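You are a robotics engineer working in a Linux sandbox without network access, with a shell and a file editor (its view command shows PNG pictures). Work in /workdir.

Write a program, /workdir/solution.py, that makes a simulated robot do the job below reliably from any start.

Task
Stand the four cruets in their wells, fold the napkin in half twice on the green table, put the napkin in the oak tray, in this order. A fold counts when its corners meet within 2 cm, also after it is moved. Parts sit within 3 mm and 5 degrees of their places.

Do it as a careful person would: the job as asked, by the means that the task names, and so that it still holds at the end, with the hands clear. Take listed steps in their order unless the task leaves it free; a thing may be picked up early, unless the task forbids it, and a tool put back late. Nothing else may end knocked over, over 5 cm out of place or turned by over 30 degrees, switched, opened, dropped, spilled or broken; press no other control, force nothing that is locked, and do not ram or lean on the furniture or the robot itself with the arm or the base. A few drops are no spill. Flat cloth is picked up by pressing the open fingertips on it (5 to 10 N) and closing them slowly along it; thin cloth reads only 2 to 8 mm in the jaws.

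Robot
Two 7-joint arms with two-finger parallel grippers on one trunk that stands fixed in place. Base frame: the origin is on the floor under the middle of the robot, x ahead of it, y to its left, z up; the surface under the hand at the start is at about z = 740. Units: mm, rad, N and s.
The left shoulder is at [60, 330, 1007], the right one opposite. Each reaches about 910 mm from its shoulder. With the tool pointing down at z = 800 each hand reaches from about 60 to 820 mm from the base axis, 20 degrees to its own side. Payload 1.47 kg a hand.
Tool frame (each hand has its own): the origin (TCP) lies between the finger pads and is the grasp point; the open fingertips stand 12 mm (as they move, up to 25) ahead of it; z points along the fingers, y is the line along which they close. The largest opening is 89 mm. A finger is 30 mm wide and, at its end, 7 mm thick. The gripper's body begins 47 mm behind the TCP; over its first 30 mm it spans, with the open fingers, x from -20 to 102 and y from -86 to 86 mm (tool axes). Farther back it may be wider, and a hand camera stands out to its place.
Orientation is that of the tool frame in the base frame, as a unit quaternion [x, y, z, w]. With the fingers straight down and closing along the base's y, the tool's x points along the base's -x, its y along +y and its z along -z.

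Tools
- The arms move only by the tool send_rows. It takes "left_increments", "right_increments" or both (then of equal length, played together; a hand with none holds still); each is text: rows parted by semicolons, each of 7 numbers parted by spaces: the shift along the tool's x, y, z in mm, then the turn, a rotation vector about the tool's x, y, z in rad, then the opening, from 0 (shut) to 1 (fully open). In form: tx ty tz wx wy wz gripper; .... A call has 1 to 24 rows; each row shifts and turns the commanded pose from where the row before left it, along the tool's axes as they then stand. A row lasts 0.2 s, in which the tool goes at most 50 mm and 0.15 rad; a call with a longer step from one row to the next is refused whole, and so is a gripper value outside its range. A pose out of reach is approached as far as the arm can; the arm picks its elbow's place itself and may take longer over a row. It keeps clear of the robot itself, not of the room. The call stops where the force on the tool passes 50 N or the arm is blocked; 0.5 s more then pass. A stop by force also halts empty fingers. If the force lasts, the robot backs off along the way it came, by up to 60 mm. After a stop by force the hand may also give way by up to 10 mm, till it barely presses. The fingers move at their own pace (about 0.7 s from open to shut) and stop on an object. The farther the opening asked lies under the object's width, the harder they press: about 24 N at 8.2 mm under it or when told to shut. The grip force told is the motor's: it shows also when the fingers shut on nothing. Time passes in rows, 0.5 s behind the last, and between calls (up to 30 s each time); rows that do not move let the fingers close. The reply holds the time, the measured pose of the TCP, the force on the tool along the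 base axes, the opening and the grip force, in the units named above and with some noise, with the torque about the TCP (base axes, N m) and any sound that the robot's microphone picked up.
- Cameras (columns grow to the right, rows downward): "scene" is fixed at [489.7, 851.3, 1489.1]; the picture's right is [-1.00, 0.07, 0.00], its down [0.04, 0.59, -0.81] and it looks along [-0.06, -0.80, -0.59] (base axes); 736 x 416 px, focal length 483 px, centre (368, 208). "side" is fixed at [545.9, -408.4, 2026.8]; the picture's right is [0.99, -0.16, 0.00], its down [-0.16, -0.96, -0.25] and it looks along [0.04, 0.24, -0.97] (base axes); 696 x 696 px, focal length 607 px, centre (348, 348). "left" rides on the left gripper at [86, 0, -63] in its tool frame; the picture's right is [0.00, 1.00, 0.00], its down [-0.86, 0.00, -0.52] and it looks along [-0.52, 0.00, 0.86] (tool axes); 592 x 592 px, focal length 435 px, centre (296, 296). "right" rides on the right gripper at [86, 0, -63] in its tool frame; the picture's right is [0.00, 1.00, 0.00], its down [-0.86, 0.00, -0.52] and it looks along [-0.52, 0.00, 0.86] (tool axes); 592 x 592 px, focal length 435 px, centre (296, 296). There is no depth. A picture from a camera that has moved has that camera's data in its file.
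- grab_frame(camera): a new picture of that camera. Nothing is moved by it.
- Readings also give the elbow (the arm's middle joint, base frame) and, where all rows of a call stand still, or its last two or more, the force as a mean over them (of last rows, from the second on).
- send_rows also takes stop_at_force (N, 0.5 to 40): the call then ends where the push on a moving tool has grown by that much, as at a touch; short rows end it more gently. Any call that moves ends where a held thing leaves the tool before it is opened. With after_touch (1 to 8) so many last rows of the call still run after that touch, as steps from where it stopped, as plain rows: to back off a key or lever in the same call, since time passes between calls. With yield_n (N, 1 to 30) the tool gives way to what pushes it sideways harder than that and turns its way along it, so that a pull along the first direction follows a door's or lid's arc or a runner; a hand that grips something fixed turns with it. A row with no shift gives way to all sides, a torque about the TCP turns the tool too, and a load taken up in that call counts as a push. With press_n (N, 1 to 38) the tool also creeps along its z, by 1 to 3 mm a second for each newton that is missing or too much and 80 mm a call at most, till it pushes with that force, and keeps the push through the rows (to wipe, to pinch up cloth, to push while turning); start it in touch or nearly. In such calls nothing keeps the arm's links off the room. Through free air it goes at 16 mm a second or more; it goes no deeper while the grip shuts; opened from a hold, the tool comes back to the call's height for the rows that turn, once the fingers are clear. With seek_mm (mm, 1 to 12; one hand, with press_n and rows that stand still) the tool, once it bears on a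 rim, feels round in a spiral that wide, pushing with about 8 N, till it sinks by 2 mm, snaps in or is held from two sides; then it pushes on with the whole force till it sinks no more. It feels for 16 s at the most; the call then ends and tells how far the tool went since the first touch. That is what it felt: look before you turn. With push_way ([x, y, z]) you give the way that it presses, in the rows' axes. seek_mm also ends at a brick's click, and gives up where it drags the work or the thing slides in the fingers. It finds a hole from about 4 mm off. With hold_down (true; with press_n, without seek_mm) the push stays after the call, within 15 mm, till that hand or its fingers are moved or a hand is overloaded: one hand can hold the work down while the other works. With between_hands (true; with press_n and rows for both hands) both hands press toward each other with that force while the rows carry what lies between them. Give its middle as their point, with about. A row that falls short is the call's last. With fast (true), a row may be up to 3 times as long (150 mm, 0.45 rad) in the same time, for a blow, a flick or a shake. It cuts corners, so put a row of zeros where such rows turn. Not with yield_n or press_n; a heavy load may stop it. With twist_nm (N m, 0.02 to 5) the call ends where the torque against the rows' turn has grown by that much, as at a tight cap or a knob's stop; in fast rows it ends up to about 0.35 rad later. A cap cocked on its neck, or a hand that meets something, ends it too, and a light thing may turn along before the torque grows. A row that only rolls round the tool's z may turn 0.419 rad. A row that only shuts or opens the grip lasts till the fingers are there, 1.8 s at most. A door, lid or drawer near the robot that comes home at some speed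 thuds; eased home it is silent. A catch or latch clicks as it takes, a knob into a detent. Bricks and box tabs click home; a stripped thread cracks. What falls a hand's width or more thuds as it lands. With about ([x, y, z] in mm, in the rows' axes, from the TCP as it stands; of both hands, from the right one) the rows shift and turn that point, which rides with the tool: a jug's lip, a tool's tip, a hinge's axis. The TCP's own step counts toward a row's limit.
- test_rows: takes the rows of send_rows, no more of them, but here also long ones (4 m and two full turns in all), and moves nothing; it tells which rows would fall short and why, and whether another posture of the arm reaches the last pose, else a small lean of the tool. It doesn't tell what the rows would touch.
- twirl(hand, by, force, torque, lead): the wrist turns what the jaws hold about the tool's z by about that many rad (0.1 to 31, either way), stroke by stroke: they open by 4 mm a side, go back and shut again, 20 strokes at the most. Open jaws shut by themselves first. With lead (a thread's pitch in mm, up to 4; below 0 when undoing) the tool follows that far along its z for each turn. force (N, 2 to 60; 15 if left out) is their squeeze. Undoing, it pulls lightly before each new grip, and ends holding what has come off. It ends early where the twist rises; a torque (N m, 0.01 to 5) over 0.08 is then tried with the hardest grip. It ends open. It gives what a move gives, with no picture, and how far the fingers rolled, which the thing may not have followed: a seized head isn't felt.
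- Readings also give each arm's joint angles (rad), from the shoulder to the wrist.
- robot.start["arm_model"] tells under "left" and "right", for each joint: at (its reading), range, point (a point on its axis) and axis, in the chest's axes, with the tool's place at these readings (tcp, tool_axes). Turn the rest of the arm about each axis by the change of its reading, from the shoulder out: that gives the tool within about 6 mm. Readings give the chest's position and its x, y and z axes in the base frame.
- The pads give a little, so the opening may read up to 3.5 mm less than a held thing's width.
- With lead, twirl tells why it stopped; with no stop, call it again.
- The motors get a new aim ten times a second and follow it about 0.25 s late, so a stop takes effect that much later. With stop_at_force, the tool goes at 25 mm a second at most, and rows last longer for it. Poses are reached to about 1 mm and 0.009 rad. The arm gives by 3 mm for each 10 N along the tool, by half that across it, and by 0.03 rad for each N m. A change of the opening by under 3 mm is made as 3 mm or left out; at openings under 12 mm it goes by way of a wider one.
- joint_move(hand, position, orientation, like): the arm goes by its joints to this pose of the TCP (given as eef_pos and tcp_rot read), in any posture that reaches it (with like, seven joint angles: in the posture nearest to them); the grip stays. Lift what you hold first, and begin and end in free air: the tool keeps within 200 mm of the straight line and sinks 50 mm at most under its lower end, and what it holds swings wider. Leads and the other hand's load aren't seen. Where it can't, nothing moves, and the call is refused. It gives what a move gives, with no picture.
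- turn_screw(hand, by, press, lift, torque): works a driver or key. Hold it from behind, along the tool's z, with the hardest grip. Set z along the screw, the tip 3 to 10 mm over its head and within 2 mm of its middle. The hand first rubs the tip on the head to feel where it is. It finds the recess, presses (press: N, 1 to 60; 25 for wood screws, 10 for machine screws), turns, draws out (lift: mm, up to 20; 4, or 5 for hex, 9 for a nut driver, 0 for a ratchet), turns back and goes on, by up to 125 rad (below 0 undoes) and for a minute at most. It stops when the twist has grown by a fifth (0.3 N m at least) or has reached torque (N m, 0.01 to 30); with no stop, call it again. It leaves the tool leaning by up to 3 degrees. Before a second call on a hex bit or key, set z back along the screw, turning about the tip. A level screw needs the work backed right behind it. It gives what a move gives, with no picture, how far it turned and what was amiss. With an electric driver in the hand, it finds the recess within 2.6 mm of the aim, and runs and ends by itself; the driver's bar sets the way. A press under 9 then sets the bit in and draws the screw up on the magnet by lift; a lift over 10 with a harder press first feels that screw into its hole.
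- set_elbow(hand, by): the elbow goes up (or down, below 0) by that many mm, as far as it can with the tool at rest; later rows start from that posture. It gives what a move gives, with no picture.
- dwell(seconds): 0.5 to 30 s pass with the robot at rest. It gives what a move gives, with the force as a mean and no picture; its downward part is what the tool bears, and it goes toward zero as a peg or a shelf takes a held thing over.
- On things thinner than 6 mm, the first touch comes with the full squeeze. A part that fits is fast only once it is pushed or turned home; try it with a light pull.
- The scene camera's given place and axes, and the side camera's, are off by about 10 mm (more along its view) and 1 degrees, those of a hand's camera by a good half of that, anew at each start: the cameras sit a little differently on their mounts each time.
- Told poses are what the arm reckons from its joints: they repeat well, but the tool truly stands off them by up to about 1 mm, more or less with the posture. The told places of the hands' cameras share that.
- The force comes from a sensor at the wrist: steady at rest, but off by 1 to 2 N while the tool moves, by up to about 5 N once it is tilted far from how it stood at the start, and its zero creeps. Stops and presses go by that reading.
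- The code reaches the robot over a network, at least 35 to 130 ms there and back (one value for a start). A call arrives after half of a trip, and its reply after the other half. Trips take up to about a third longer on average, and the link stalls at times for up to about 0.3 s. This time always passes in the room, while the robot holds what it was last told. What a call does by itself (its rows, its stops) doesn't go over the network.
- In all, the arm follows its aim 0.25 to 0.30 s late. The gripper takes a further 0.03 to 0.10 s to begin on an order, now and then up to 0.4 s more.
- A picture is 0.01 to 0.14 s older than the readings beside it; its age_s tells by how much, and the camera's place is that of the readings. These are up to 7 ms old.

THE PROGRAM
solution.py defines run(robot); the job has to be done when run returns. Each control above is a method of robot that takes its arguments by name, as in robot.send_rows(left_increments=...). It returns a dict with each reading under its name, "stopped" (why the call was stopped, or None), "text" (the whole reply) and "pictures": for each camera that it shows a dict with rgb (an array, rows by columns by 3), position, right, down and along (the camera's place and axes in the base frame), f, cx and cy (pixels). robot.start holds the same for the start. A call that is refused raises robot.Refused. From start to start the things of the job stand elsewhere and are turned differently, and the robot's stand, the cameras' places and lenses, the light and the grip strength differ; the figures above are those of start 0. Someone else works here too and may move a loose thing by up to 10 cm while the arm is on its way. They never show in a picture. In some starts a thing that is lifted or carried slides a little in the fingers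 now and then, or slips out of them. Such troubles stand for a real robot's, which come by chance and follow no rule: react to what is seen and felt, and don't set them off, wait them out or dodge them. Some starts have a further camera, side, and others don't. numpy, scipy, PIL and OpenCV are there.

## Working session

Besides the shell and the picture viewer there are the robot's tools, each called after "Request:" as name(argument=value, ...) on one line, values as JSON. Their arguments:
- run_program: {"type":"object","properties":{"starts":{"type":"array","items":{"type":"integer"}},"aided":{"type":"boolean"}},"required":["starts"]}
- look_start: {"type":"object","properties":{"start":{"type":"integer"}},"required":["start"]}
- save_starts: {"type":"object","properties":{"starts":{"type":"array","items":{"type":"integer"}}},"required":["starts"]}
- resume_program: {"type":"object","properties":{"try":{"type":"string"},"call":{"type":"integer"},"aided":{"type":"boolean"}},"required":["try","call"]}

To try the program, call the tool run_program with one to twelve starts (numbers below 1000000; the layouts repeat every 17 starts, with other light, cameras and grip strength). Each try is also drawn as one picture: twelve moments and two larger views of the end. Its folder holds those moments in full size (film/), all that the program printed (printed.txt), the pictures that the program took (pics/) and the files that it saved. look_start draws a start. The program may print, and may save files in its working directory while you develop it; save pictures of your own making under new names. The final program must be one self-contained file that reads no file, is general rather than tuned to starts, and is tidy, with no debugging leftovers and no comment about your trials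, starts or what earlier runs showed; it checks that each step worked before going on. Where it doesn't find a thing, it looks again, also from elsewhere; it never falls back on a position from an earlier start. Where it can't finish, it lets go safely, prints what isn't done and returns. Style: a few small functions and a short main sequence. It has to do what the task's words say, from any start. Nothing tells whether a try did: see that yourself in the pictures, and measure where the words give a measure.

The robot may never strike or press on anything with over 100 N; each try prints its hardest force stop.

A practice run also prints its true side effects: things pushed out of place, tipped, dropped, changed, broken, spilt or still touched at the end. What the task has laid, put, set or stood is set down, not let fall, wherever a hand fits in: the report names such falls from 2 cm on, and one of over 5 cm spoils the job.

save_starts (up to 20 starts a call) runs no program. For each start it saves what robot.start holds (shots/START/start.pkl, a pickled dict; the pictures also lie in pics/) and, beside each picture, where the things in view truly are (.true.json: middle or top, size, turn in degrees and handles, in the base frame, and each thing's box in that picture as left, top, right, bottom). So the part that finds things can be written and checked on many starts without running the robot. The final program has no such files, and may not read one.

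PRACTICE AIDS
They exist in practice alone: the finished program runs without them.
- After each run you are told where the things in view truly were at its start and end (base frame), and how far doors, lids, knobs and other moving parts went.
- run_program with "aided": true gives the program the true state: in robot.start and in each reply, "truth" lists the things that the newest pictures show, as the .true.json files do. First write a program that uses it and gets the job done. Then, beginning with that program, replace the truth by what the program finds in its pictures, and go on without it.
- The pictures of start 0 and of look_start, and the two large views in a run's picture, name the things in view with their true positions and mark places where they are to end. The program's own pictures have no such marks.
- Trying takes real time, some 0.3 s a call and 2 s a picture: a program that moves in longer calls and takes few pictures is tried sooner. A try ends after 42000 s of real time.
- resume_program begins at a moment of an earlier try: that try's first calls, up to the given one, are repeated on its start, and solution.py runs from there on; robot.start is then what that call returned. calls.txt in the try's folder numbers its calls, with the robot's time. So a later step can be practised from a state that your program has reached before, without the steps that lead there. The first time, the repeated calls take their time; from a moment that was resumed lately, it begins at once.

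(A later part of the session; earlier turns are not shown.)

Request:
run_program(starts=[3516,3533,3521,3523,3527,3540,3525,3528,3530,3538,3544,3545], aided=true)

```text
start 3516: the program ran to its end; ended at 193 s after 113 calls; force stops 0; side effects: none; picture: runs/091_start3516/film.png
truly, at the start (base frame, mm): salt shaker middle [550.0, 281.0, 771.0], turned -129.0 degrees; pepper shaker middle [653.0, 342.0, 773.0], turned 91.0 degrees; vinegar cruet middle [408.0, 330.0, 785.0], turned 124.0 degrees; oil cruet middle [737.0, 279.0, 785.0], turned -90.0 degrees; napkin middle [521.0, 6.0, 741.0], its own corners [[701.0, -150.0, 741.0], [675.0, 186.0, 741.0], [341.0, 160.0, 741.0], [363.0, -170.0, 741.0]], 100% lying open; green table top [695.0, -33.0, 740.0], turned 90.0 degrees; oak tray top [474.0, -330.0, 748.0], turned 90.0 degrees; oak tray middle [510.0, -330.0, 752.0], turned -90.0 degrees
truly, at the end (base frame, mm): salt shaker middle [550.0, 281.0, 771.0], turned -129.0 degrees; pepper shaker middle [653.0, 342.0, 773.0], turned 91.0 degrees; vinegar cruet middle [408.0, 330.0, 785.0], turned 124.0 degrees; oil cruet middle [737.0, 279.0, 785.0], turned -90.0 degrees; napkin middle [503.0, 39.0, 742.0], its own corners [[426.0, 124.0, 741.0], [426.0, 125.0, 742.0], [426.0, 125.0, 743.0], [426.0, 115.0, 741.0]], 26% lying open; green table top [695.0, -33.0, 740.0], turned 90.0 degrees; oak tray top [474.0, -330.0, 748.0], turned 90.0 degrees; oak tray middle [510.0, -330.0, 752.0], turned -90.0 degrees; tray leaflet middle [841.0, -302.0, 873.0], turned -93.0 degrees

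start 3533: the program ran to its end; ended at 258 s after 155 calls; force stops 0; side effects: none; picture: runs/091_start3533/film.png
truly, at the start (base frame, mm): salt shaker middle [550.0, 281.0, 771.0], turned -129.0 degrees; pepper shaker middle [653.0, 342.0, 773.0], turned 91.0 degrees; vinegar cruet middle [408.0, 330.0, 785.0], turned 124.0 degrees; oil cruet middle [737.0, 279.0, 785.0], turned -90.0 degrees; napkin middle [521.0, 6.0, 741.0], its own corners [[701.0, -150.0, 741.0], [675.0, 186.0, 741.0], [341.0, 160.0, 741.0], [363.0, -170.0, 741.0]], 100% lying open; green table top [695.0, -33.0, 740.0], turned 90.0 degrees; oak tray top [474.0, -330.0, 748.0], turned 90.0 degrees; oak tray middle [510.0, -330.0, 752.0], turned -90.0 degrees; tray leaflet middle [841.0, -302.0, 873.0], turned -93.0 degrees
truly, at the end (base frame, mm): salt shaker middle [550.0, 281.0, 771.0], turned -129.0 degrees; pepper shaker middle [653.0, 342.0, 773.0], turned 91.0 degrees; vinegar cruet middle [408.0, 330.0, 785.0], turned 124.0 degrees; oil cruet middle [737.0, 279.0, 785.0], turned -90.0 degrees; napkin middle [502.0, 39.0, 742.0], its own corners [[422.0, 124.0, 741.0], [424.0, 125.0, 741.0], [422.0, 122.0, 742.0], [424.0, 107.0, 741.0]], 25% lying open; green table top [695.0, -33.0, 740.0], turned 90.0 degrees; oak tray top [474.0, -330.0, 748.0], turned 90.0 degrees; oak tray middle [510.0, -330.0, 752.0], turned -90.0 degrees; tray leaflet middle [841.0, -302.0, 873.0], turned -93.0 degrees

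start 3521: the program ran to its end; ended at 252 s after 154 calls; force stops 0; side effects: none; picture: runs/091_start3521/film.png
truly, at the start (base frame, mm): salt shaker middle [296.0, 328.0, 771.0], turned -48.0 degrees; pepper shaker middle [296.0, 390.0, 773.0], turned -177.0 degrees; vinegar cruet middle [480.0, 376.0, 785.0], turned 64.0 degrees; oil cruet middle [706.0, 302.0, 785.0], turned 84.0 degrees; napkin middle [445.0, 82.0, 741.0], its own corners [[636.0, -60.0, 741.0], [586.0, 273.0, 741.0], [254.0, 222.0, 741.0], [300.0, -105.0, 741.0]], 100% lying open; green table top [595.0, 17.0, 740.0], turned 90.0 degrees; oak tray top [374.0, -280.0, 748.0], turned 90.0 degrees; oak tray middle [410.0, -280.0, 752.0], turned -90.0 degrees
truly, at the end (base frame, mm): salt shaker middle [296.0, 328.0, 771.0], turned -48.0 degrees; pepper shaker middle [296.0, 390.0, 773.0], turned -177.0 degrees; vinegar cruet middle [480.0, 376.0, 785.0], turned 64.0 degrees; oil cruet middle [706.0, 302.0, 785.0], turned 84.0 degrees; napkin middle [501.0, 78.0, 743.0], its own corners [[420.0, 160.0, 741.0], [423.0, 162.0, 741.0], [422.0, 161.0, 742.0], [419.0, 149.0, 741.0]], 27% lying open; green table top [595.0, 17.0, 740.0], turned 90.0 degrees; oak tray middle [410.0, -280.0, 752.0], turned -90.0 degrees; tray leaflet middle [816.0, -183.0, 873.0], turned -99.0 degrees

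start 3523: the program ran to its end; ended at 258 s after 157 calls; force stops 0; side effects: none; picture: runs/091_start3523/film.png
truly, at the start (base frame, mm): salt shaker middle [575.0, 254.0, 771.0], turned 114.0 degrees; pepper shaker middle [456.0, 369.0, 773.0], turned 58.0 degrees; vinegar cruet middle [427.0, 229.0, 785.0], turned -125.0 degrees; oil cruet middle [605.0, 356.0, 785.0], turned -62.0 degrees; napkin middle [563.0, 6.0, 741.0], its own corners [[766.0, -120.0, 741.0], [689.0, 205.0, 741.0], [362.0, 130.0, 741.0], [435.0, -193.0, 741.0]], 100% lying open; green table top [745.0, -33.0, 740.0], turned 90.0 degrees; oak tray top [524.0, -330.0, 748.0], turned 90.0 degrees; oak tray middle [560.0, -330.0, 752.0], turned -90.0 degrees
truly, at the end (base frame, mm): salt shaker middle [575.0, 254.0, 771.0], turned 114.0 degrees; pepper shaker middle [456.0, 369.0, 773.0], turned 58.0 degrees; vinegar cruet middle [427.0, 229.0, 785.0], turned -125.0 degrees; oil cruet middle [605.0, 356.0, 785.0], turned -62.0 degrees; napkin middle [501.0, 44.0, 743.0], its own corners [[421.0, 126.0, 741.0], [421.0, 126.0, 742.0], [419.0, 127.0, 742.0], [420.0, 115.0, 741.0]], 27% lying open; green table top [745.0, -33.0, 740.0], turned 90.0 degrees; oak tray top [524.0, -330.0, 748.0], turned 90.0 degrees; oak tray middle [560.0, -330.0, 752.0], turned -90.0 degrees; tray leaflet middle [968.0, -187.0, 873.0], turned -73.0 degrees

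start 3527: the program ran to its end; ended at 241 s after 156 calls; force stops 0; side effects: none; picture: runs/091_start3527/film.png
truly, at the start (base frame, mm): salt shaker middle [315.0, 330.0, 771.0], turned -113.0 degrees; pepper shaker middle [484.0, 406.0, 773.0], turned 5.0 degrees; vinegar cruet middle [437.0, 273.0, 785.0], turned 61.0 degrees; oil cruet middle [549.0, 380.0, 785.0], turned -164.0 degrees; napkin middle [428.0, 4.0, 741.0], its own corners [[613.0, -146.0, 741.0], [577.0, 188.0, 741.0], [243.0, 152.0, 741.0], [275.0, -177.0, 741.0]], 100% lying open; green table top [595.0, -33.0, 740.0], turned 90.0 degrees; oak tray middle [410.0, -330.0, 752.0], turned -90.0 degrees; tray leaflet middle [802.0, -276.0, 873.0], turned -79.0 degrees
truly, at the end (base frame, mm): salt shaker middle [315.0, 330.0, 771.0], turned -113.0 degrees; pepper shaker middle [484.0, 406.0, 773.0], turned 5.0 degrees; vinegar cruet middle [437.0, 273.0, 785.0], turned 61.0 degrees; oil cruet middle [549.0, 380.0, 785.0], turned -164.0 degrees; napkin middle [498.0, 34.0, 742.0], its own corners [[416.0, 114.0, 741.0], [419.0, 117.0, 741.0], [420.0, 118.0, 742.0], [434.0, 89.0, 740.0]], 26% lying open; green table top [595.0, -33.0, 740.0], turned 90.0 degrees; oak tray middle [410.0, -330.0, 752.0], turned -90.0 degrees; tray leaflet middle [802.0, -276.0, 873.0], turned -79.0 degrees

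start 3540: the program ran to its end; ended at 184 s after 114 calls; force stops 0; side effects: none; picture: runs/091_start3540/film.png
truly, at the start (base frame, mm): salt shaker middle [575.0, 254.0, 771.0], turned 114.0 degrees; pepper shaker middle [456.0, 369.0, 773.0], turned 58.0 degrees; vinegar cruet middle [427.0, 229.0, 785.0], turned -125.0 degrees; oil cruet middle [605.0, 356.0, 785.0], turned -62.0 degrees; napkin middle [563.0, 6.0, 741.0], its own corners [[766.0, -120.0, 741.0], [689.0, 205.0, 741.0], [362.0, 130.0, 741.0], [435.0, -193.0, 741.0]], 100% lying open; green table top [745.0, -33.0, 740.0], turned 90.0 degrees; oak tray top [524.0, -330.0, 748.0], turned 90.0 degrees; oak tray middle [560.0, -330.0, 752.0], turned -90.0 degrees
truly, at the end (base frame, mm): salt shaker middle [575.0, 254.0, 771.0], turned 114.0 degrees; pepper shaker middle [456.0, 369.0, 773.0], turned 58.0 degrees; vinegar cruet middle [427.0, 229.0, 785.0], turned -125.0 degrees; oil cruet middle [605.0, 356.0, 785.0], turned -62.0 degrees; napkin middle [504.0, 36.0, 742.0], its own corners [[425.0, 120.0, 741.0], [427.0, 121.0, 741.0], [424.0, 120.0, 742.0], [422.0, 107.0, 741.0]], 26% lying open; green table top [745.0, -33.0, 740.0], turned 90.0 degrees; oak tray top [524.0, -330.0, 748.0], turned 90.0 degrees; oak tray middle [560.0, -330.0, 752.0], turned -90.0 degrees; tray leaflet middle [968.0, -187.0, 873.0], turned -73.0 degrees

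start 3525: the program ran to its end; ended at 251 s after 157 calls; force stops 0; side effects: none; picture: runs/091_start3525/film.png
truly, at the start (base frame, mm): salt shaker middle [663.0, 227.0, 771.0], turned 57.0 degrees; pepper shaker middle [487.0, 255.0, 773.0], turned 172.0 degrees; vinegar cruet middle [361.0, 366.0, 785.0], turned -7.0 degrees; oil cruet middle [251.0, 401.0, 785.0], turned -129.0 degrees; napkin middle [408.0, 55.0, 741.0], its own corners [[592.0, -96.0, 741.0], [558.0, 238.0, 741.0], [224.0, 204.0, 741.0], [254.0, -125.0, 741.0]], 100% lying open; green table top [595.0, -33.0, 740.0], turned 90.0 degrees; oak tray top [374.0, -330.0, 748.0], turned 90.0 degrees; oak tray middle [410.0, -330.0, 752.0], turned -90.0 degrees; tray leaflet middle [780.0, -297.0, 873.0], turned -95.0 degrees
truly, at the end (base frame, mm): salt shaker middle [663.0, 227.0, 771.0], turned 57.0 degrees; pepper shaker middle [487.0, 255.0, 773.0], turned 172.0 degrees; vinegar cruet middle [361.0, 366.0, 785.0], turned -7.0 degrees; oil cruet middle [251.0, 401.0, 785.0], turned -129.0 degrees; napkin middle [500.0, 43.0, 742.0], its own corners [[424.0, 127.0, 741.0], [423.0, 129.0, 742.0], [419.0, 126.0, 743.0], [423.0, 118.0, 741.0]], 26% lying open; green table top [595.0, -33.0, 740.0], turned 90.0 degrees; oak tray top [374.0, -330.0, 748.0], turned 90.0 degrees; oak tray middle [410.0, -330.0, 752.0], turned -90.0 degrees; tray leaflet middle [780.0, -297.0, 873.0], turned -95.0 degrees

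start 3528: the program ran to its end; ended at 178 s after 110 calls; force stops 0; side effects: none; picture: runs/091_start3528/film.png
truly, at the start (base frame, mm): salt shaker middle [593.0, 268.0, 771.0], turned 111.0 degrees; pepper shaker middle [343.0, 316.0, 773.0], turned -168.0 degrees; vinegar cruet middle [490.0, 387.0, 785.0], turned 0.0 degrees; oil cruet middle [766.0, 340.0, 785.0], turned -51.0 degrees; napkin middle [447.0, 63.0, 741.0], its own corners [[642.0, -75.0, 741.0], [583.0, 256.0, 741.0], [254.0, 198.0, 741.0], [307.0, -129.0, 741.0]], 100% lying open; green table top [645.0, -33.0, 740.0], turned 90.0 degrees; oak tray top [424.0, -330.0, 748.0], turned 90.0 degrees; oak tray middle [460.0, -330.0, 752.0], turned -90.0 degrees
truly, at the end (base frame, mm): salt shaker middle [593.0, 268.0, 771.0], turned 111.0 degrees; pepper shaker middle [343.0, 316.0, 773.0], turned -168.0 degrees; vinegar cruet middle [490.0, 387.0, 785.0], turned 0.0 degrees; oil cruet middle [766.0, 340.0, 785.0], turned -51.0 degrees; napkin middle [502.0, 39.0, 742.0], its own corners [[424.0, 121.0, 741.0], [424.0, 123.0, 742.0], [422.0, 122.0, 742.0], [423.0, 112.0, 741.0]], 27% lying open; green table top [645.0, -33.0, 740.0], turned 90.0 degrees; oak tray top [424.0, -330.0, 748.0], turned 90.0 degrees; oak tray middle [460.0, -330.0, 752.0], turned -90.0 degrees; tray leaflet middle [850.0, -193.0, 873.0], turned -98.0 degrees

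start 3530: the program ran to its end; ended at 179 s after 110 calls; force stops 0; side effects: none; picture: runs/091_start3530/film.png
truly, at the start (base frame, mm): salt shaker middle [424.0, 228.0, 771.0], turned 151.0 degrees; pepper shaker middle [724.0, 218.0, 773.0], turned 13.0 degrees; vinegar cruet middle [520.0, 232.0, 785.0], turned 95.0 degrees; oil cruet middle [713.0, 292.0, 785.0], turned -131.0 degrees; napkin middle [518.0, 11.0, 741.0], its own corners [[707.0, -134.0, 741.0], [661.0, 200.0, 741.0], [329.0, 154.0, 741.0], [371.0, -174.0, 741.0]], 100% lying open; green table top [695.0, -33.0, 740.0], turned 90.0 degrees; oak tray top [474.0, -330.0, 748.0], turned 90.0 degrees; oak tray middle [510.0, -330.0, 752.0], turned -90.0 degrees
truly, at the end (base frame, mm): salt shaker middle [424.0, 228.0, 771.0], turned 151.0 degrees; pepper shaker middle [724.0, 218.0, 773.0], turned 13.0 degrees; vinegar cruet middle [520.0, 232.0, 785.0], turned 95.0 degrees; oil cruet middle [713.0, 292.0, 785.0], turned -131.0 degrees; napkin middle [504.0, 40.0, 743.0], its own corners [[425.0, 122.0, 741.0], [426.0, 124.0, 742.0], [425.0, 125.0, 743.0], [425.0, 114.0, 741.0]], 26% lying open; green table top [695.0, -33.0, 740.0], turned 90.0 degrees; oak tray top [474.0, -330.0, 748.0], turned 90.0 degrees; oak tray middle [510.0, -330.0, 752.0], turned -90.0 degrees; tray leaflet middle [928.0, -227.0, 873.0], turned -94.0 degrees

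start 3538: the program ran to its end; ended at 182 s after 109 calls; force stops 0; side effects: none; picture: runs/091_start3538/film.png
truly, at the start (base frame, mm): salt shaker middle [296.0, 328.0, 771.0], turned -48.0 degrees; pepper shaker middle [296.0, 390.0, 773.0], turned -177.0 degrees; vinegar cruet middle [480.0, 376.0, 785.0], turned 64.0 degrees; oil cruet middle [706.0, 302.0, 785.0], turned 84.0 degrees; napkin middle [445.0, 82.0, 741.0], its own corners [[636.0, -60.0, 741.0], [586.0, 273.0, 741.0], [254.0, 222.0, 741.0], [300.0, -105.0, 741.0]], 100% lying open; green table top [595.0, 17.0, 740.0], turned 90.0 degrees; oak tray top [374.0, -280.0, 748.0], turned 90.0 degrees; oak tray middle [410.0, -280.0, 752.0], turned -90.0 degrees
truly, at the end (base frame, mm): salt shaker middle [296.0, 328.0, 771.0], turned -48.0 degrees; pepper shaker middle [296.0, 390.0, 773.0], turned -177.0 degrees; vinegar cruet middle [480.0, 376.0, 785.0], turned 64.0 degrees; oil cruet middle [706.0, 302.0, 785.0], turned 84.0 degrees; napkin middle [501.0, 79.0, 743.0], its own corners [[419.0, 160.0, 741.0], [422.0, 162.0, 741.0], [420.0, 162.0, 742.0], [418.0, 148.0, 741.0]], 27% lying open; green table top [595.0, 17.0, 740.0], turned 90.0 degrees; oak tray top [374.0, -280.0, 748.0], turned 90.0 degrees; oak tray middle [410.0, -280.0, 752.0], turned -90.0 degrees; tray leaflet middle [816.0, -183.0, 873.0], turned -99.0 degrees

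start 3544: the program ran to its end; ended at 178 s after 113 calls; force stops 0; side effects: none; picture: runs/091_start3544/film.png
truly, at the start (base frame, mm): salt shaker middle [315.0, 330.0, 771.0], turned -113.0 degrees; pepper shaker middle [484.0, 406.0, 773.0], turned 5.0 degrees; vinegar cruet middle [437.0, 273.0, 785.0], turned 61.0 degrees; oil cruet middle [549.0, 380.0, 785.0], turned -164.0 degrees; napkin middle [428.0, 4.0, 741.0], its own corners [[613.0, -146.0, 741.0], [577.0, 188.0, 741.0], [243.0, 152.0, 741.0], [275.0, -177.0, 741.0]], 100% lying open; green table top [595.0, -33.0, 740.0], turned 90.0 degrees; oak tray top [374.0, -330.0, 748.0], turned 90.0 degrees; oak tray middle [410.0, -330.0, 752.0], turned -90.0 degrees; tray leaflet middle [802.0, -276.0, 873.0], turned -79.0 degrees
truly, at the end (base frame, mm): salt shaker middle [315.0, 330.0, 771.0], turned -113.0 degrees; pepper shaker middle [484.0, 406.0, 773.0], turned 5.0 degrees; vinegar cruet middle [437.0, 273.0, 785.0], turned 61.0 degrees; oil cruet middle [549.0, 380.0, 785.0], turned -164.0 degrees; napkin middle [501.0, 38.0, 742.0], its own corners [[424.0, 122.0, 741.0], [423.0, 124.0, 742.0], [420.0, 122.0, 743.0], [423.0, 112.0, 741.0]], 26% lying open; green table top [595.0, -33.0, 740.0], turned 90.0 degrees; oak tray top [374.0, -330.0, 748.0], turned 90.0 degrees; oak tray middle [410.0, -330.0, 752.0], turned -90.0 degrees; tray leaflet middle [802.0, -276.0, 873.0], turned -79.0 degrees

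start 3545: the program ran to its end; ended at 264 s after 155 calls; force stops 0; side effects: none; picture: runs/091_start3545/film.png
truly, at the start (base frame, mm): salt shaker middle [593.0, 268.0, 771.0], turned 112.0 degrees; pepper shaker middle [343.0, 316.0, 773.0], turned -168.0 degrees; vinegar cruet middle [490.0, 387.0, 785.0], turned 1.0 degrees; oil cruet middle [766.0, 340.0, 785.0], turned -51.0 degrees; napkin middle [447.0, 63.0, 741.0], its own corners [[642.0, -74.0, 741.0], [583.0, 257.0, 741.0], [253.0, 198.0, 741.0], [307.0, -129.0, 741.0]], 100% lying open; green table top [645.0, -33.0, 740.0], turned 90.0 degrees; oak tray top [424.0, -330.0, 748.0], turned 90.0 degrees; oak tray middle [460.0, -330.0, 752.0], turned -90.0 degrees; tray leaflet middle [850.0, -193.0, 873.0], turned -98.0 degrees
truly, at the end (base frame, mm): salt shaker middle [593.0, 268.0, 771.0], turned 112.0 degrees; pepper shaker middle [343.0, 316.0, 773.0], turned -168.0 degrees; vinegar cruet middle [490.0, 387.0, 785.0], turned 1.0 degrees; oil cruet middle [766.0, 340.0, 785.0], turned -51.0 degrees; napkin middle [501.0, 33.0, 742.0], its own corners [[424.0, 116.0, 741.0], [422.0, 118.0, 742.0], [420.0, 115.0, 742.0], [422.0, 108.0, 741.0]], 26% lying open; green table top [645.0, -33.0, 740.0], turned 90.0 degrees; oak tray top [424.0, -330.0, 748.0], turned 90.0 degrees; tray leaflet middle [850.0, -193.0, 873.0], turned -98.0 degrees; oak tray middle [460.0, -330.0, 752.0], turned -90.0 degrees
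```

```bash
cd /workdir && ls && ls runs | tail -20 && grep -h "^LAY" runs/091_*/log.txt | head -120
```

```text
__pycache__
dev
pics
runs
shots
solution.py
solution_v1.py
solution_v2.py
solution_v3.py
solution_v4.py
solution_v5.py
solution_v6.py
solution_v7.py
solution_v8.py
src
src_bak_018
src_bak_019
src_bak_025
src_bak_029
src_bak_034
src_bak_038
src_bak_039
src_bak_042
src_bak_047
src_bak_063
src_bak_068
src_bak_079
start0
tools
v
090_start3527
090_start3528
090_start3530
090_start3533
090_start3538
090_start3540
090_start3544
090_start3545
091_start3516
091_start3521
091_start3523
091_start3525
091_start3527
091_start3528
091_start3530
091_start3533
091_start3538
091_start3540
091_start3544
091_start3545
LAY pinch 0 True [3.1, 4.3] [[0, 1, 1], [0, 0, 1], [-6, 302, 0]]
LAY nom 0 [[[-1, -11, 6], [0, 3, 3], [2, 1, 0]], [[-4, -11, 0], [-1, -1, 1], [0, 1, 1]], [-5.9, 4.4]]
LAY outw 1 [[[3, -19, 6], [2, 2, 2], [2, 1, 1]], [[-2, -9, 0], [0, 0, 1], [2, 2, 1]], [-6.4, 5.3]]
LAY nom 2 [[[2, -14, 5], [3, 2, 2], [2, 1, 0]], [[-2, -9, 0], [0, -1, 1], [1, 2, 1]], [-7.7, 6.2]]
LAY slack 3 [[[3, -20, 5], [2, 1, 1], [2, 1, 1]], [[-2, -12, 0], [0, 1, 1], [0, 1, 0]], [-1.7, 0.4]]
LAY inw 4 [[[3, -15, 6], [2, 2, 1], [3, 1, 1]], [[-1, -10, 0], [0, 0, 1], [1, 1, 0]], [-6.9, 5.5]]
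LAY outw 5 [[[2, -6, 6], [3, 5, 1], [2, 2, 1]], [[-2, -9, 0], [1, 1, 1], [2, 0, 1]], [-6.4, 4.6]]
LAY nom 6 [[[4, -15, 6], [3, 1, 1], [2, 2, 1]], [[-1, -10, 0], [0, 0, 1], [1, 1, 0]], [-7.1, 5.6]]
LAY slack 7 [[[5, 0, 5], [2, 11, 0], [4, 1, 1]], [[-1, -12, 0], [0, 1, 0], [3, 0, 1]], [-1.8, 0.3]]
LAY inw 8 [[[2, -10, 5], [2, 3, 2], [4, 1, 0]], [[0, -8, 0], [0, 0, 1], [0, 2, 1]], [-5.3, 3.9]]
LAY end [[0, -9, 0], [0, 0, 1], [0, 1, 1]]
LAY pinch 1 True [2.7, 4.3] [[0, 1, 1], [-3, -1, 0], [-13, 299, 0]]
LAY nom 0 [[[-1, -11, 8], [1, 13, 2], [2, 1, 1]], [[-4, -11, 0], [-1, 0, 1], [1, 2, 1]], [-4.1, 4.2]]
LAY slack 1 [[[2, -3, 7], [9, 4, 3], [3, 7, -1]], [[-3, -13, 0], [-1, -1, 1], [2, 3, 0]], [0.2, 0.4]]
LAY inw 2 [[[1, -14, 7], [1, 3, 3], [3, 1, 0]], [[-2, -10, 0], [-2, -1, 0], [2, 2, 1]], [-3.0, 3.6]]
LAY outw 3 [[[3, -15, 8], [1, 8, 3], [3, 1, 0]], [[-2, -10, 0], [0, -1, 1], [2, 3, 0]], [-1.4, 1.4]]
LAY nom 4 [[[3, -17, 8], [1, 3, 3], [4, 3, 0]], [[-2, -11, 0], [-1, -1, 0], [2, 2, 1]], [-4.0, 3.7]]
LAY slack 5 [[[3, -13, 8], [7, 2, 3], [4, 8, -1]], [[-2, -13, 0], [-1, -1, 1], [3, 3, 0]], [-0.4, 0.2]]
LAY inw 6 [[[2, -15, 7], [1, 4, 4], [4, 1, -1]], [[-2, -10, 0], [-2, -1, 0], [2, 2, 1]], [-3.7, 4.0]]
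LAY outw 7 [[[5, -20, 9], [0, 3, 4], [3, 2, 0]], [[-1, -10, 0], [0, -1, 0], [3, 2, 1]], [-3.8, 3.7]]
LAY nom 8 [[[3, -18, 7], [0, 3, 3], [4, 1, 0]], [[-1, -11, 0], [-1, -1, 1], [3, 2, 0]], [-1.4, 1.4]]
LAY end [[-1, -11, 0], [-1, -1, 1], [3, 2, 0]]
LAY pinch 1 True [3.1, 4.2] [[0, 2, 1], [-1, 1, 1], [7, 298, 0]]
LAY nom 0 [[[0, -8, 6], [-3, 1, 4], [1, 1, 2]], [[-4, -12, 0], [-4, -1, 0], [-2, 0, 1]], [-5.2, 5.0]]
LAY inw 1 [[[0, -15, 5], [-5, 5, 5], [0, 1, 1]], [[-2, -10, 0], [-3, 0, 0], [-2, 0, 1]], [-5.7, 5.3]]
LAY outw 2 [[[0, -19, 5], [-5, 2, 4], [1, 1, 1]], [[-2, -10, 0], [-3, 0, 1], [0, 0, 1]], [-5.3, 5.1]]
LAY nom 3 [[[1, -10, 5], [-4, 1, 4], [0, 1, 2]], [[-1, -10, 0], [-3, 0, 0], [0, -1, 1]], [-4.5, 3.8]]
LAY slack 4 [[[1, -4, 6], [-1, 0, 2], [1, 1, 2]], [[-2, -10, 0], [-3, 0, 0], [-1, 0, 1]], [-0.5, -0.2]]
LAY inw 5 [[[2, -10, 6], [-2, 7, 3], [1, 2, 2]], [[-1, -10, 0], [-2, 1, 0], [0, -1, 1]], [-2.9, 2.5]]
LAY outw 6 [[[1, -1, 5], [-3, 1, 4], [2, 1, 1]], [[-1, -9, 0], [-3, 0, 1], [0, 0, 1]], [-3.9, 3.2]]
LAY nom 7 [[[1, -9, 5], [-2, 1, 3], [1, 1, 2]], [[-1, -9, 0], [-4, -1, 0], [0, 0, 1]], [-2.4, 2.1]]
LAY slack 8 [[[2, 0, 5], [-1, 11, 2], [1, 8, 1]], [[-1, -12, 0], [-2, 2, 0], [0, -1, 1]], [-0.3, 0.1]]
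LAY end [[-1, -11, 0], [-2, 1, 0], [0, 0, 1]]
LAY pinch 1 True [2.9, 3.8] [[-1, 3, 1], [-2, -2, 0], [-17, 300, 0]]
LAY nom 0 [[[-1, -10, 6], [-6, 6, 9], [0, 5, 0]], [[-4, -10, 0], [-6, -5, 1], [-1, 3, 1]], [-7.7, 7.4]]
LAY outw 1 [[[0, -12, 6], [-8, 4, 10], [2, 3, -1]], [[-3, -10, 0], [-3, -3, 0], [0, 5, 1]], [-9.6, 9.9]]
LAY nom 2 [[[-1, -14, 5], [-8, 3, 10], [1, 0, -1]], [[-3, -9, 0], [-6, -5, 0], [0, 4, 1]], [-11.2, 11.0]]
LAY slack 3 [[[1, -7, 5], [-8, 6, 9], [3, 5, -2]], [[-1, -8, 0], [-6, -6, 1], [0, 5, 0]], [-3.5, 3.4]]
LAY inw 4 [[[1, -10, 6], [-6, 5, 7], [2, 7, 0]], [[-2, -8, 0], [-6, -6, 0], [-1, 5, 1]], [-8.3, 8.0]]
LAY outw 5 [[[2, -15, 6], [-8, 8, 9], [3, 1, -1]], [[-3, -9, 0], [-5, -3, 0], [0, 3, 1]], [-11.3, 11.4]]
LAY nom 6 [[[2, -12, 5], [-8, 6, 10], [3, 3, -1]], [[-2, -9, 0], [-6, -5, 1], [1, 4, 0]], [-13.3, 13.1]]
LAY slack 7 [[[0, -17, 4], [-9, 1, 9], [3, 0, -1]], [[0, -7, 0], [-7, -5, 1], [-1, 5, 1]], [-2.8, 2.7]]
LAY inw 8 [[[2, -5, 4], [-6, 9, 7], [2, 8, -1]], [[0, -9, 0], [-6, -3, 1], [0, 2, 1]], [-5.7, 6.1]]
LAY end [[-1, -9, 0], [-4, -3, 1], [-1, 2, 1]]
LAY pinch 1 True [2.8, 4.2] [[0, 2, 0], [-6, -6, 0], [-17, 300, 0]]
LAY nom 0 [[[-2, -18, 10], [3, 3, 4], [2, 0, -1]], [[13, -29, -1], [0, 0, 1], [-1, 2, 0]], [-2.8, 3.0]]
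LAY nom 1 [[[19, -23, 19], [1, 5, 4], [1, 2, -1]], [[14, -29, -1], [-1, -2, 1], [-1, 4, 0]], [-0.8, 0.5]]
LAY slack 2 [[[17, -11, 19], [6, 2, 2], [3, 5, -1]], [[18, -28, -1], [0, 0, 1], [2, 3, 0]], [0.0, 0.2]]
LAY inw 3 [[[19, -18, 19], [4, 4, 2], [3, 1, 0]], [[17, -27, -1], [-1, -1, 1], [1, 3, 0]], [-3.5, 3.1]]
LAY outw 4 [[[22, -20, 17], [2, 3, 3], [3, 1, -1]], [[16, -28, -1], [1, 0, 1], [2, 4, 0]], [-1.8, 2.1]]
LAY nom 5 [[[23, -20, 16], [2, 4, 2], [4, 4, 0]], [[16, -27, -1], [1, 0, 1], [2, 4, 0]], [-2.8, 2.9]]
LAY slack 6 [[[21, -11, 16], [6, 4, 1], [3, 9, -1]], [[19, -26, -1], [0, 1, 1], [3, 3, 0]], [0.0, -0.3]]
LAY inw 7 [[[21, -18, 17], [5, 3, 1], [4, 3, 0]], [[19, -26, -1], [0, -1, 1], [3, 4, 0]], [-1.8, 1.4]]
LAY outw 8 [[[16, -11, 18], [6, 3, 1], [4, 3, -1]], [[18, -25, -1], [1, 0, 1], [3, 4, 0]], [-2.0, 1.4]]
LAY end [[18, -25, -1], [1, 1, 1], [3, 3, 0]]
LAY pinch 0 True [2.7, 4.1] [[-1, 1, 0], [-2, 1, 1], [1, 300, 0]]
LAY nom 0 [[[-1, -14, 4], [0, 1, 3], [0, 1, 0]], [[-3, -9, 0], [-2, -1, 1], [0, 1, 1]], [-4.0, 5.5]]
LAY slack 1 [[[0, -10, 4], [-1, 1, 3], [1, 1, 0]], [[-1, -9, 0], [-3, 0, 1], [0, 2, 0]], [0.2, 0.6]]
LAY inw 2 [[[1, -5, 5], [-2, 5, 4], [2, 1, 0]], [[-2, -8, 0], [-3, -1, 0], [1, 1, 1]], [-5.6, 6.3]]
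LAY outw 3 [[[5, -20, 4], [0, 3, 3], [2, 1, 0]], [[-4, -11, 0], [-2, -1, 0], [0, 2, 1]], [-4.3, 5.4]]
LAY nom 4 [[[4, -18, 3], [-1, 3, 3], [3, 1, -1]], [[-1, -9, 0], [-1, -1, 0], [0, 1, 1]], [-4.6, 5.7]]
LAY slack 5 [[[2, -17, 6], [-3, 3, 3], [3, 1, 1]], [[1, -7, 0], [-2, 0, 1], [1, 2, 1]], [0.0, 1.0]]
LAY inw 6 [[[2, -13, 4], [-1, 3, 3], [2, 2, 0]], [[-1, -8, 0], [-2, -1, 1], [0, 1, 1]], [-3.5, 4.1]]
LAY outw 7 [[[3, -11, 5], [-1, 3, 4], [2, 2, 0]], [[-1, -7, 0], [-2, 0, 0], [1, 1, 1]], [-4.7, 5.5]]
LAY nom 8 [[[5, -18, 4], [-2, 3, 3], [2, 1, 0]], [[-2, -9, 0], [-1, -1, 0], [-1, 2, 1]], [-6.5, 7.2]]
LAY end [[-1, -9, 0], [-2, -1, 0], [0, 2, 1]]
LAY pinch 0 True [3.0, 3.6] [[-1, 2, 1], [-1, 0, 1], [1, 301, 0]]
LAY nom 0 [[[-2, -3, 6], [-1, 5, 3], [2, 4, 0]], [[-4, -10, 0], [-3, -1, 1], [1, 1, 1]], [-3.9, 4.1]]
LAY inw 1 [[[-1, -9, 6], [1, 4, 2], [0, 2, 1]], [[-3, -9, 0], [-1, 0, 1], [-1, 1, 1]], [-4.6, 4.9]]
LAY outw 2 [[[2, -20, 6], [0, 11, 3], [0, 1, 0]], [[-2, -8, 0], [-1, -1, 1], [0, 2, 1]], [-4.0, 3.6]]
LAY nom 3 [[[2, -19, 6], [0, 9, 2], [0, 1, 1]], [[-2, -9, 0], [0, 0, 1], [-2, 1, 1]], [-4.6, 4.4]]
LAY slack 4 [[[1, -1, 5], [0, 12, 2], [0, 1, 1]], [[-1, -9, 0], [-1, 1, 0], [1, 2, 1]], [0.2, -0.4]]
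LAY inw 5 [[[1, -7, 5], [0, 9, 2], [1, 3, 1]], [[-1, -9, 0], [-1, 1, 1], [0, 1, 1]], [-4.6, 4.9]]
LAY outw 6 [[[5, -27, 7], [0, 13, 2], [0, 1, 0]], [[-2, -8, 0], [-1, 0, 1], [0, 2, 1]], [-3.5, 3.1]]
LAY nom 7 [[[4, -21, 7], [0, 10, 2], [1, 1, 1]], [[-1, -7, 0], [0, 1, 1], [0, 1, 1]], [-4.2, 4.0]]
LAY slack 8 [[[1, -5, 4], [-3, 1, 2], [2, 1, 0]], [[0, -8, 0], [-2, 2, 1], [1, 1, 1]], [0.3, -0.3]]
LAY end [[0, -8, 0], [-1, 1, 1], [1, 2, 1]]
LAY pinch 1 True [3.1, 3.4] [[-1, 4, 1], [1, 1, 0], [-23, 294, 0]]
LAY nom 0 [[[3, -14, 6], [-3, 4, 5], [2, 1, 0]], [[1, -11, 0], [-1, -2, 0], [0, 2, 1]], [-1.3, 0.8]]
LAY outw 1 [[[7, -3, 6], [-1, 6, 4], [2, 1, 1]], [[0, -15, 0], [-2, -2, 1], [1, 2, 0]], [-1.0, 1.0]]
LAY nom 2 [[[7, -2, 7], [-2, 10, 5], [3, 2, 1]], [[0, -15, 0], [-2, -3, 1], [1, 2, 0]], [-1.4, 1.0]]
LAY slack 3 [[[8, -4, 7], [-1, 8, 5], [3, 8, 2]], [[0, -17, 0], [-2, -2, 0], [0, 1, 1]], [-0.3, 0.2]]
LAY inw 4 [[[4, -11, 7], [0, 3, 5], [1, 1, 1]], [[2, -13, 0], [-2, -2, 0], [0, 1, 1]], [-1.1, 1.2]]
LAY outw 5 [[[6, -5, 8], [-2, 12, 5], [3, 1, 1]], [[0, -17, 0], [-2, -2, 1], [1, 0, 0]], [-0.6, -0.1]]
LAY nom 6 [[[6, -12, 8], [-1, 1, 5], [2, 1, 1]], [[1, -15, 0], [-1, -2, 1], [1, 1, 0]], [-1.2, 1.1]]
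LAY slack 7 [[[8, 1, 7], [-1, 8, 5], [3, 7, 0]], [[1, -18, 0], [-2, -2, 1], [1, 1, 0]], [-0.4, -0.6]]
LAY inw 8 [[[6, 0, 7], [-1, 13, 3], [2, 2, 1]], [[2, -17, 0], [-2, -2, 1], [2, 0, 0]], [-0.9, 1.2]]
LAY end [[2, -17, 0], [-2, -3, 1], [2, 1, 0]]
LAY pinch 0 True [2.9, 4.0] [[0, 1, 1], [-1, -1, 0], [-2, 301, 0]]
LAY nom 0 [[[-4, -14, 10], [-1, 4, 4], [2, 2, 0]], [[-6, -13, 0], [-2, -2, 1], [0, 2, 1]], [-4.1, 4.2]]
LAY inw 1 [[[-3, -12, 9], [0, 4, 4], [1, 1, 0]], [[-5, -12, 0], [-1, -2, 1], [-1, 2, 1]], [-4.9, 5.3]]
LAY outw 2 [[[0, -17, 10], [0, 2, 4], [2, 1, 0]], [[-5, -13, 0], [-1, -1, 0], [2, 1, 1]], [-4.9, 5.7]]
LAY nom 3 [[[-1, -14, 9], [0, 4, 3], [2, 1, 1]], [[-4, -12, 0], [-1, -2, 1], [0, 2, 1]], [-5.9, 6.0]]
LAY slack 4 [[[-1, -1, 8], [0, 7, 2], [2, 3, 0]], [[-3, -13, 0], [-1, -1, 1], [1, 2, 0]], [0.0, 0.8]]
LAY inw 5 [[[-2, -5, 8], [0, 5, 3], [3, 1, 0]], [[-3, -12, 0], [-1, -1, 0], [0, 2, 1]], [-4.3, 5.2]]
LAY outw 6 [[[2, -15, 8], [0, 3, 3], [3, 2, 0]], [[-4, -13, 0], [-1, -1, 1], [2, 2, 0]], [-3.6, 4.2]]
LAY nom 7 [[[1, -15, 7], [0, 3, 3], [3, 1, 0]], [[-2, -12, 0], [-1, -1, 1], [2, 2, 0]], [-3.4, 4.0]]
LAY slack 8 [[[0, -4, 8], [-2, 3, 3], [3, 9, -1]], [[-1, -11, 0], [-3, 0, 1], [3, 2, 0]], [0.1, 0.5]]
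LAY end [[-1, -12, 0], [-2, 0, 1], [3, 2, 0]]
LAY pinch 0 True [3.1, 3.7] [[-3, 20, 0], [-3, 1, 1], [5, 293, 0]]
LAY nom 0 [[[-7, -6, 15], [-2, 9, 2], [1, 2, 2]], [[-8, -16, 0], [-4, -1, 0], [0, 0, 1]], [-5.7, 6.6]]
LAY outw 1 [[[-4, -13, 13], [-4, 4, 4], [2, 1, 2]], [[-6, -14, 0], [-5, -2, 0], [2, 1, 1]], [-9.6, 10.0]]
LAY nom 2 [[[-3, -3, 10], [-5, 3, 4], [3, 2, 2]], [[-3, -14, 0], [-5, -2, 0], [1, 0, 1]], [-11.6, 11.6]]
LAY slack 3 [[[-3, -8, 11], [-5, 4, 5], [3, 1, 1]], [[-4, -14, 0], [-5, -1, 0], [2, 0, 1]], [-3.4, 4.0]]
LAY inw 4 [[[-3, -11, 13], [-4, 4, 4], [3, 1, 2]], [[-4, -14, 0], [-4, -1, 0], [1, 0, 1]], [-7.9, 8.9]]
LAY outw 5 [[[-2, -10, 13], [-4, 5, 4], [3, 2, 2]], [[-4, -14, 0], [-5, -2, 1], [3, 1, 0]], [-9.6, 10.4]]
LAY nom 6 [[[-3, -14, 12], [-4, 5, 5], [3, 1, 2]], [[-4, -14, 0], [-5, -2, 0], [2, 0, 1]], [-12.2, 12.8]]
LAY slack 7 [[[-3, -11, 10], [-5, 4, 5], [4, 1, 1]], [[-3, -13, 0], [-5, -1, 0], [3, 0, 1]], [-3.3, 3.9]]
LAY inw 8 [[[-2, -4, 12], [-4, 5, 4], [4, 1, 2]], [[-3, -14, 0], [-4, -1, 1], [2, 0, 0]], [-6.2, 7.1]]
LAY end [[-3, -13, 0], [-3, -1, 1], [2, 1, 0]]
LAY pinch 0 True [2.7, 3.4] [[-2, 5, 1], [-2, -1, 0], [4, 297, 0]]
LAY nom 0 [[[-1, -15, 6], [-2, 2, 4], [0, 0, 0]], [[-3, -10, 0], [-2, -1, 0], [-3, 1, 1]], [-6.3, 6.4]]
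LAY slack 1 [[[0, 0, 4], [-3, 4, 4], [0, 3, 0]], [[-1, -9, 0], [-3, 0, 1], [-1, 2, 1]], [0.1, -0.2]]
LAY inw 2 [[[2, -15, 5], [-2, 3, 4], [1, 2, 0]], [[-2, -10, 0], [-2, -1, 0], [-1, 2, 1]], [-4.3, 6.0]]
LAY outw 3 [[[2, -19, 5], [-3, 2, 4], [1, 1, 0]], [[-3, -11, 0], [-3, -2, 0], [0, 2, 1]], [-9.1, 8.9]]
LAY nom 4 [[[2, -18, 5], [-3, 0, 5], [1, 1, 0]], [[-1, -9, 0], [-2, -1, 1], [-1, 2, 1]], [-10.6, 11.0]]
LAY slack 5 [[[2, -17, 4], [-4, 1, 4], [1, 1, 1]], [[1, -8, 0], [-2, 0, 1], [-1, 2, 1]], [-0.3, 0.7]]
LAY inw 6 [[[3, -11, 4], [-3, 3, 4], [2, 5, 0]], [[0, -9, 0], [-1, 0, 1], [-1, 2, 1]], [-5.3, 5.9]]
LAY outw 7 [[[3, -14, 5], [-3, 3, 4], [2, 1, 0]], [[-1, -10, 0], [-2, -1, 0], [0, 2, 1]], [-8.4, 8.5]]
LAY nom 8 [[[4, -21, 5], [-3, 0, 4], [1, 1, 0]], [[0, -10, 0], [-3, -1, 1], [0, 2, 1]], [-8.6, 8.7]]
```

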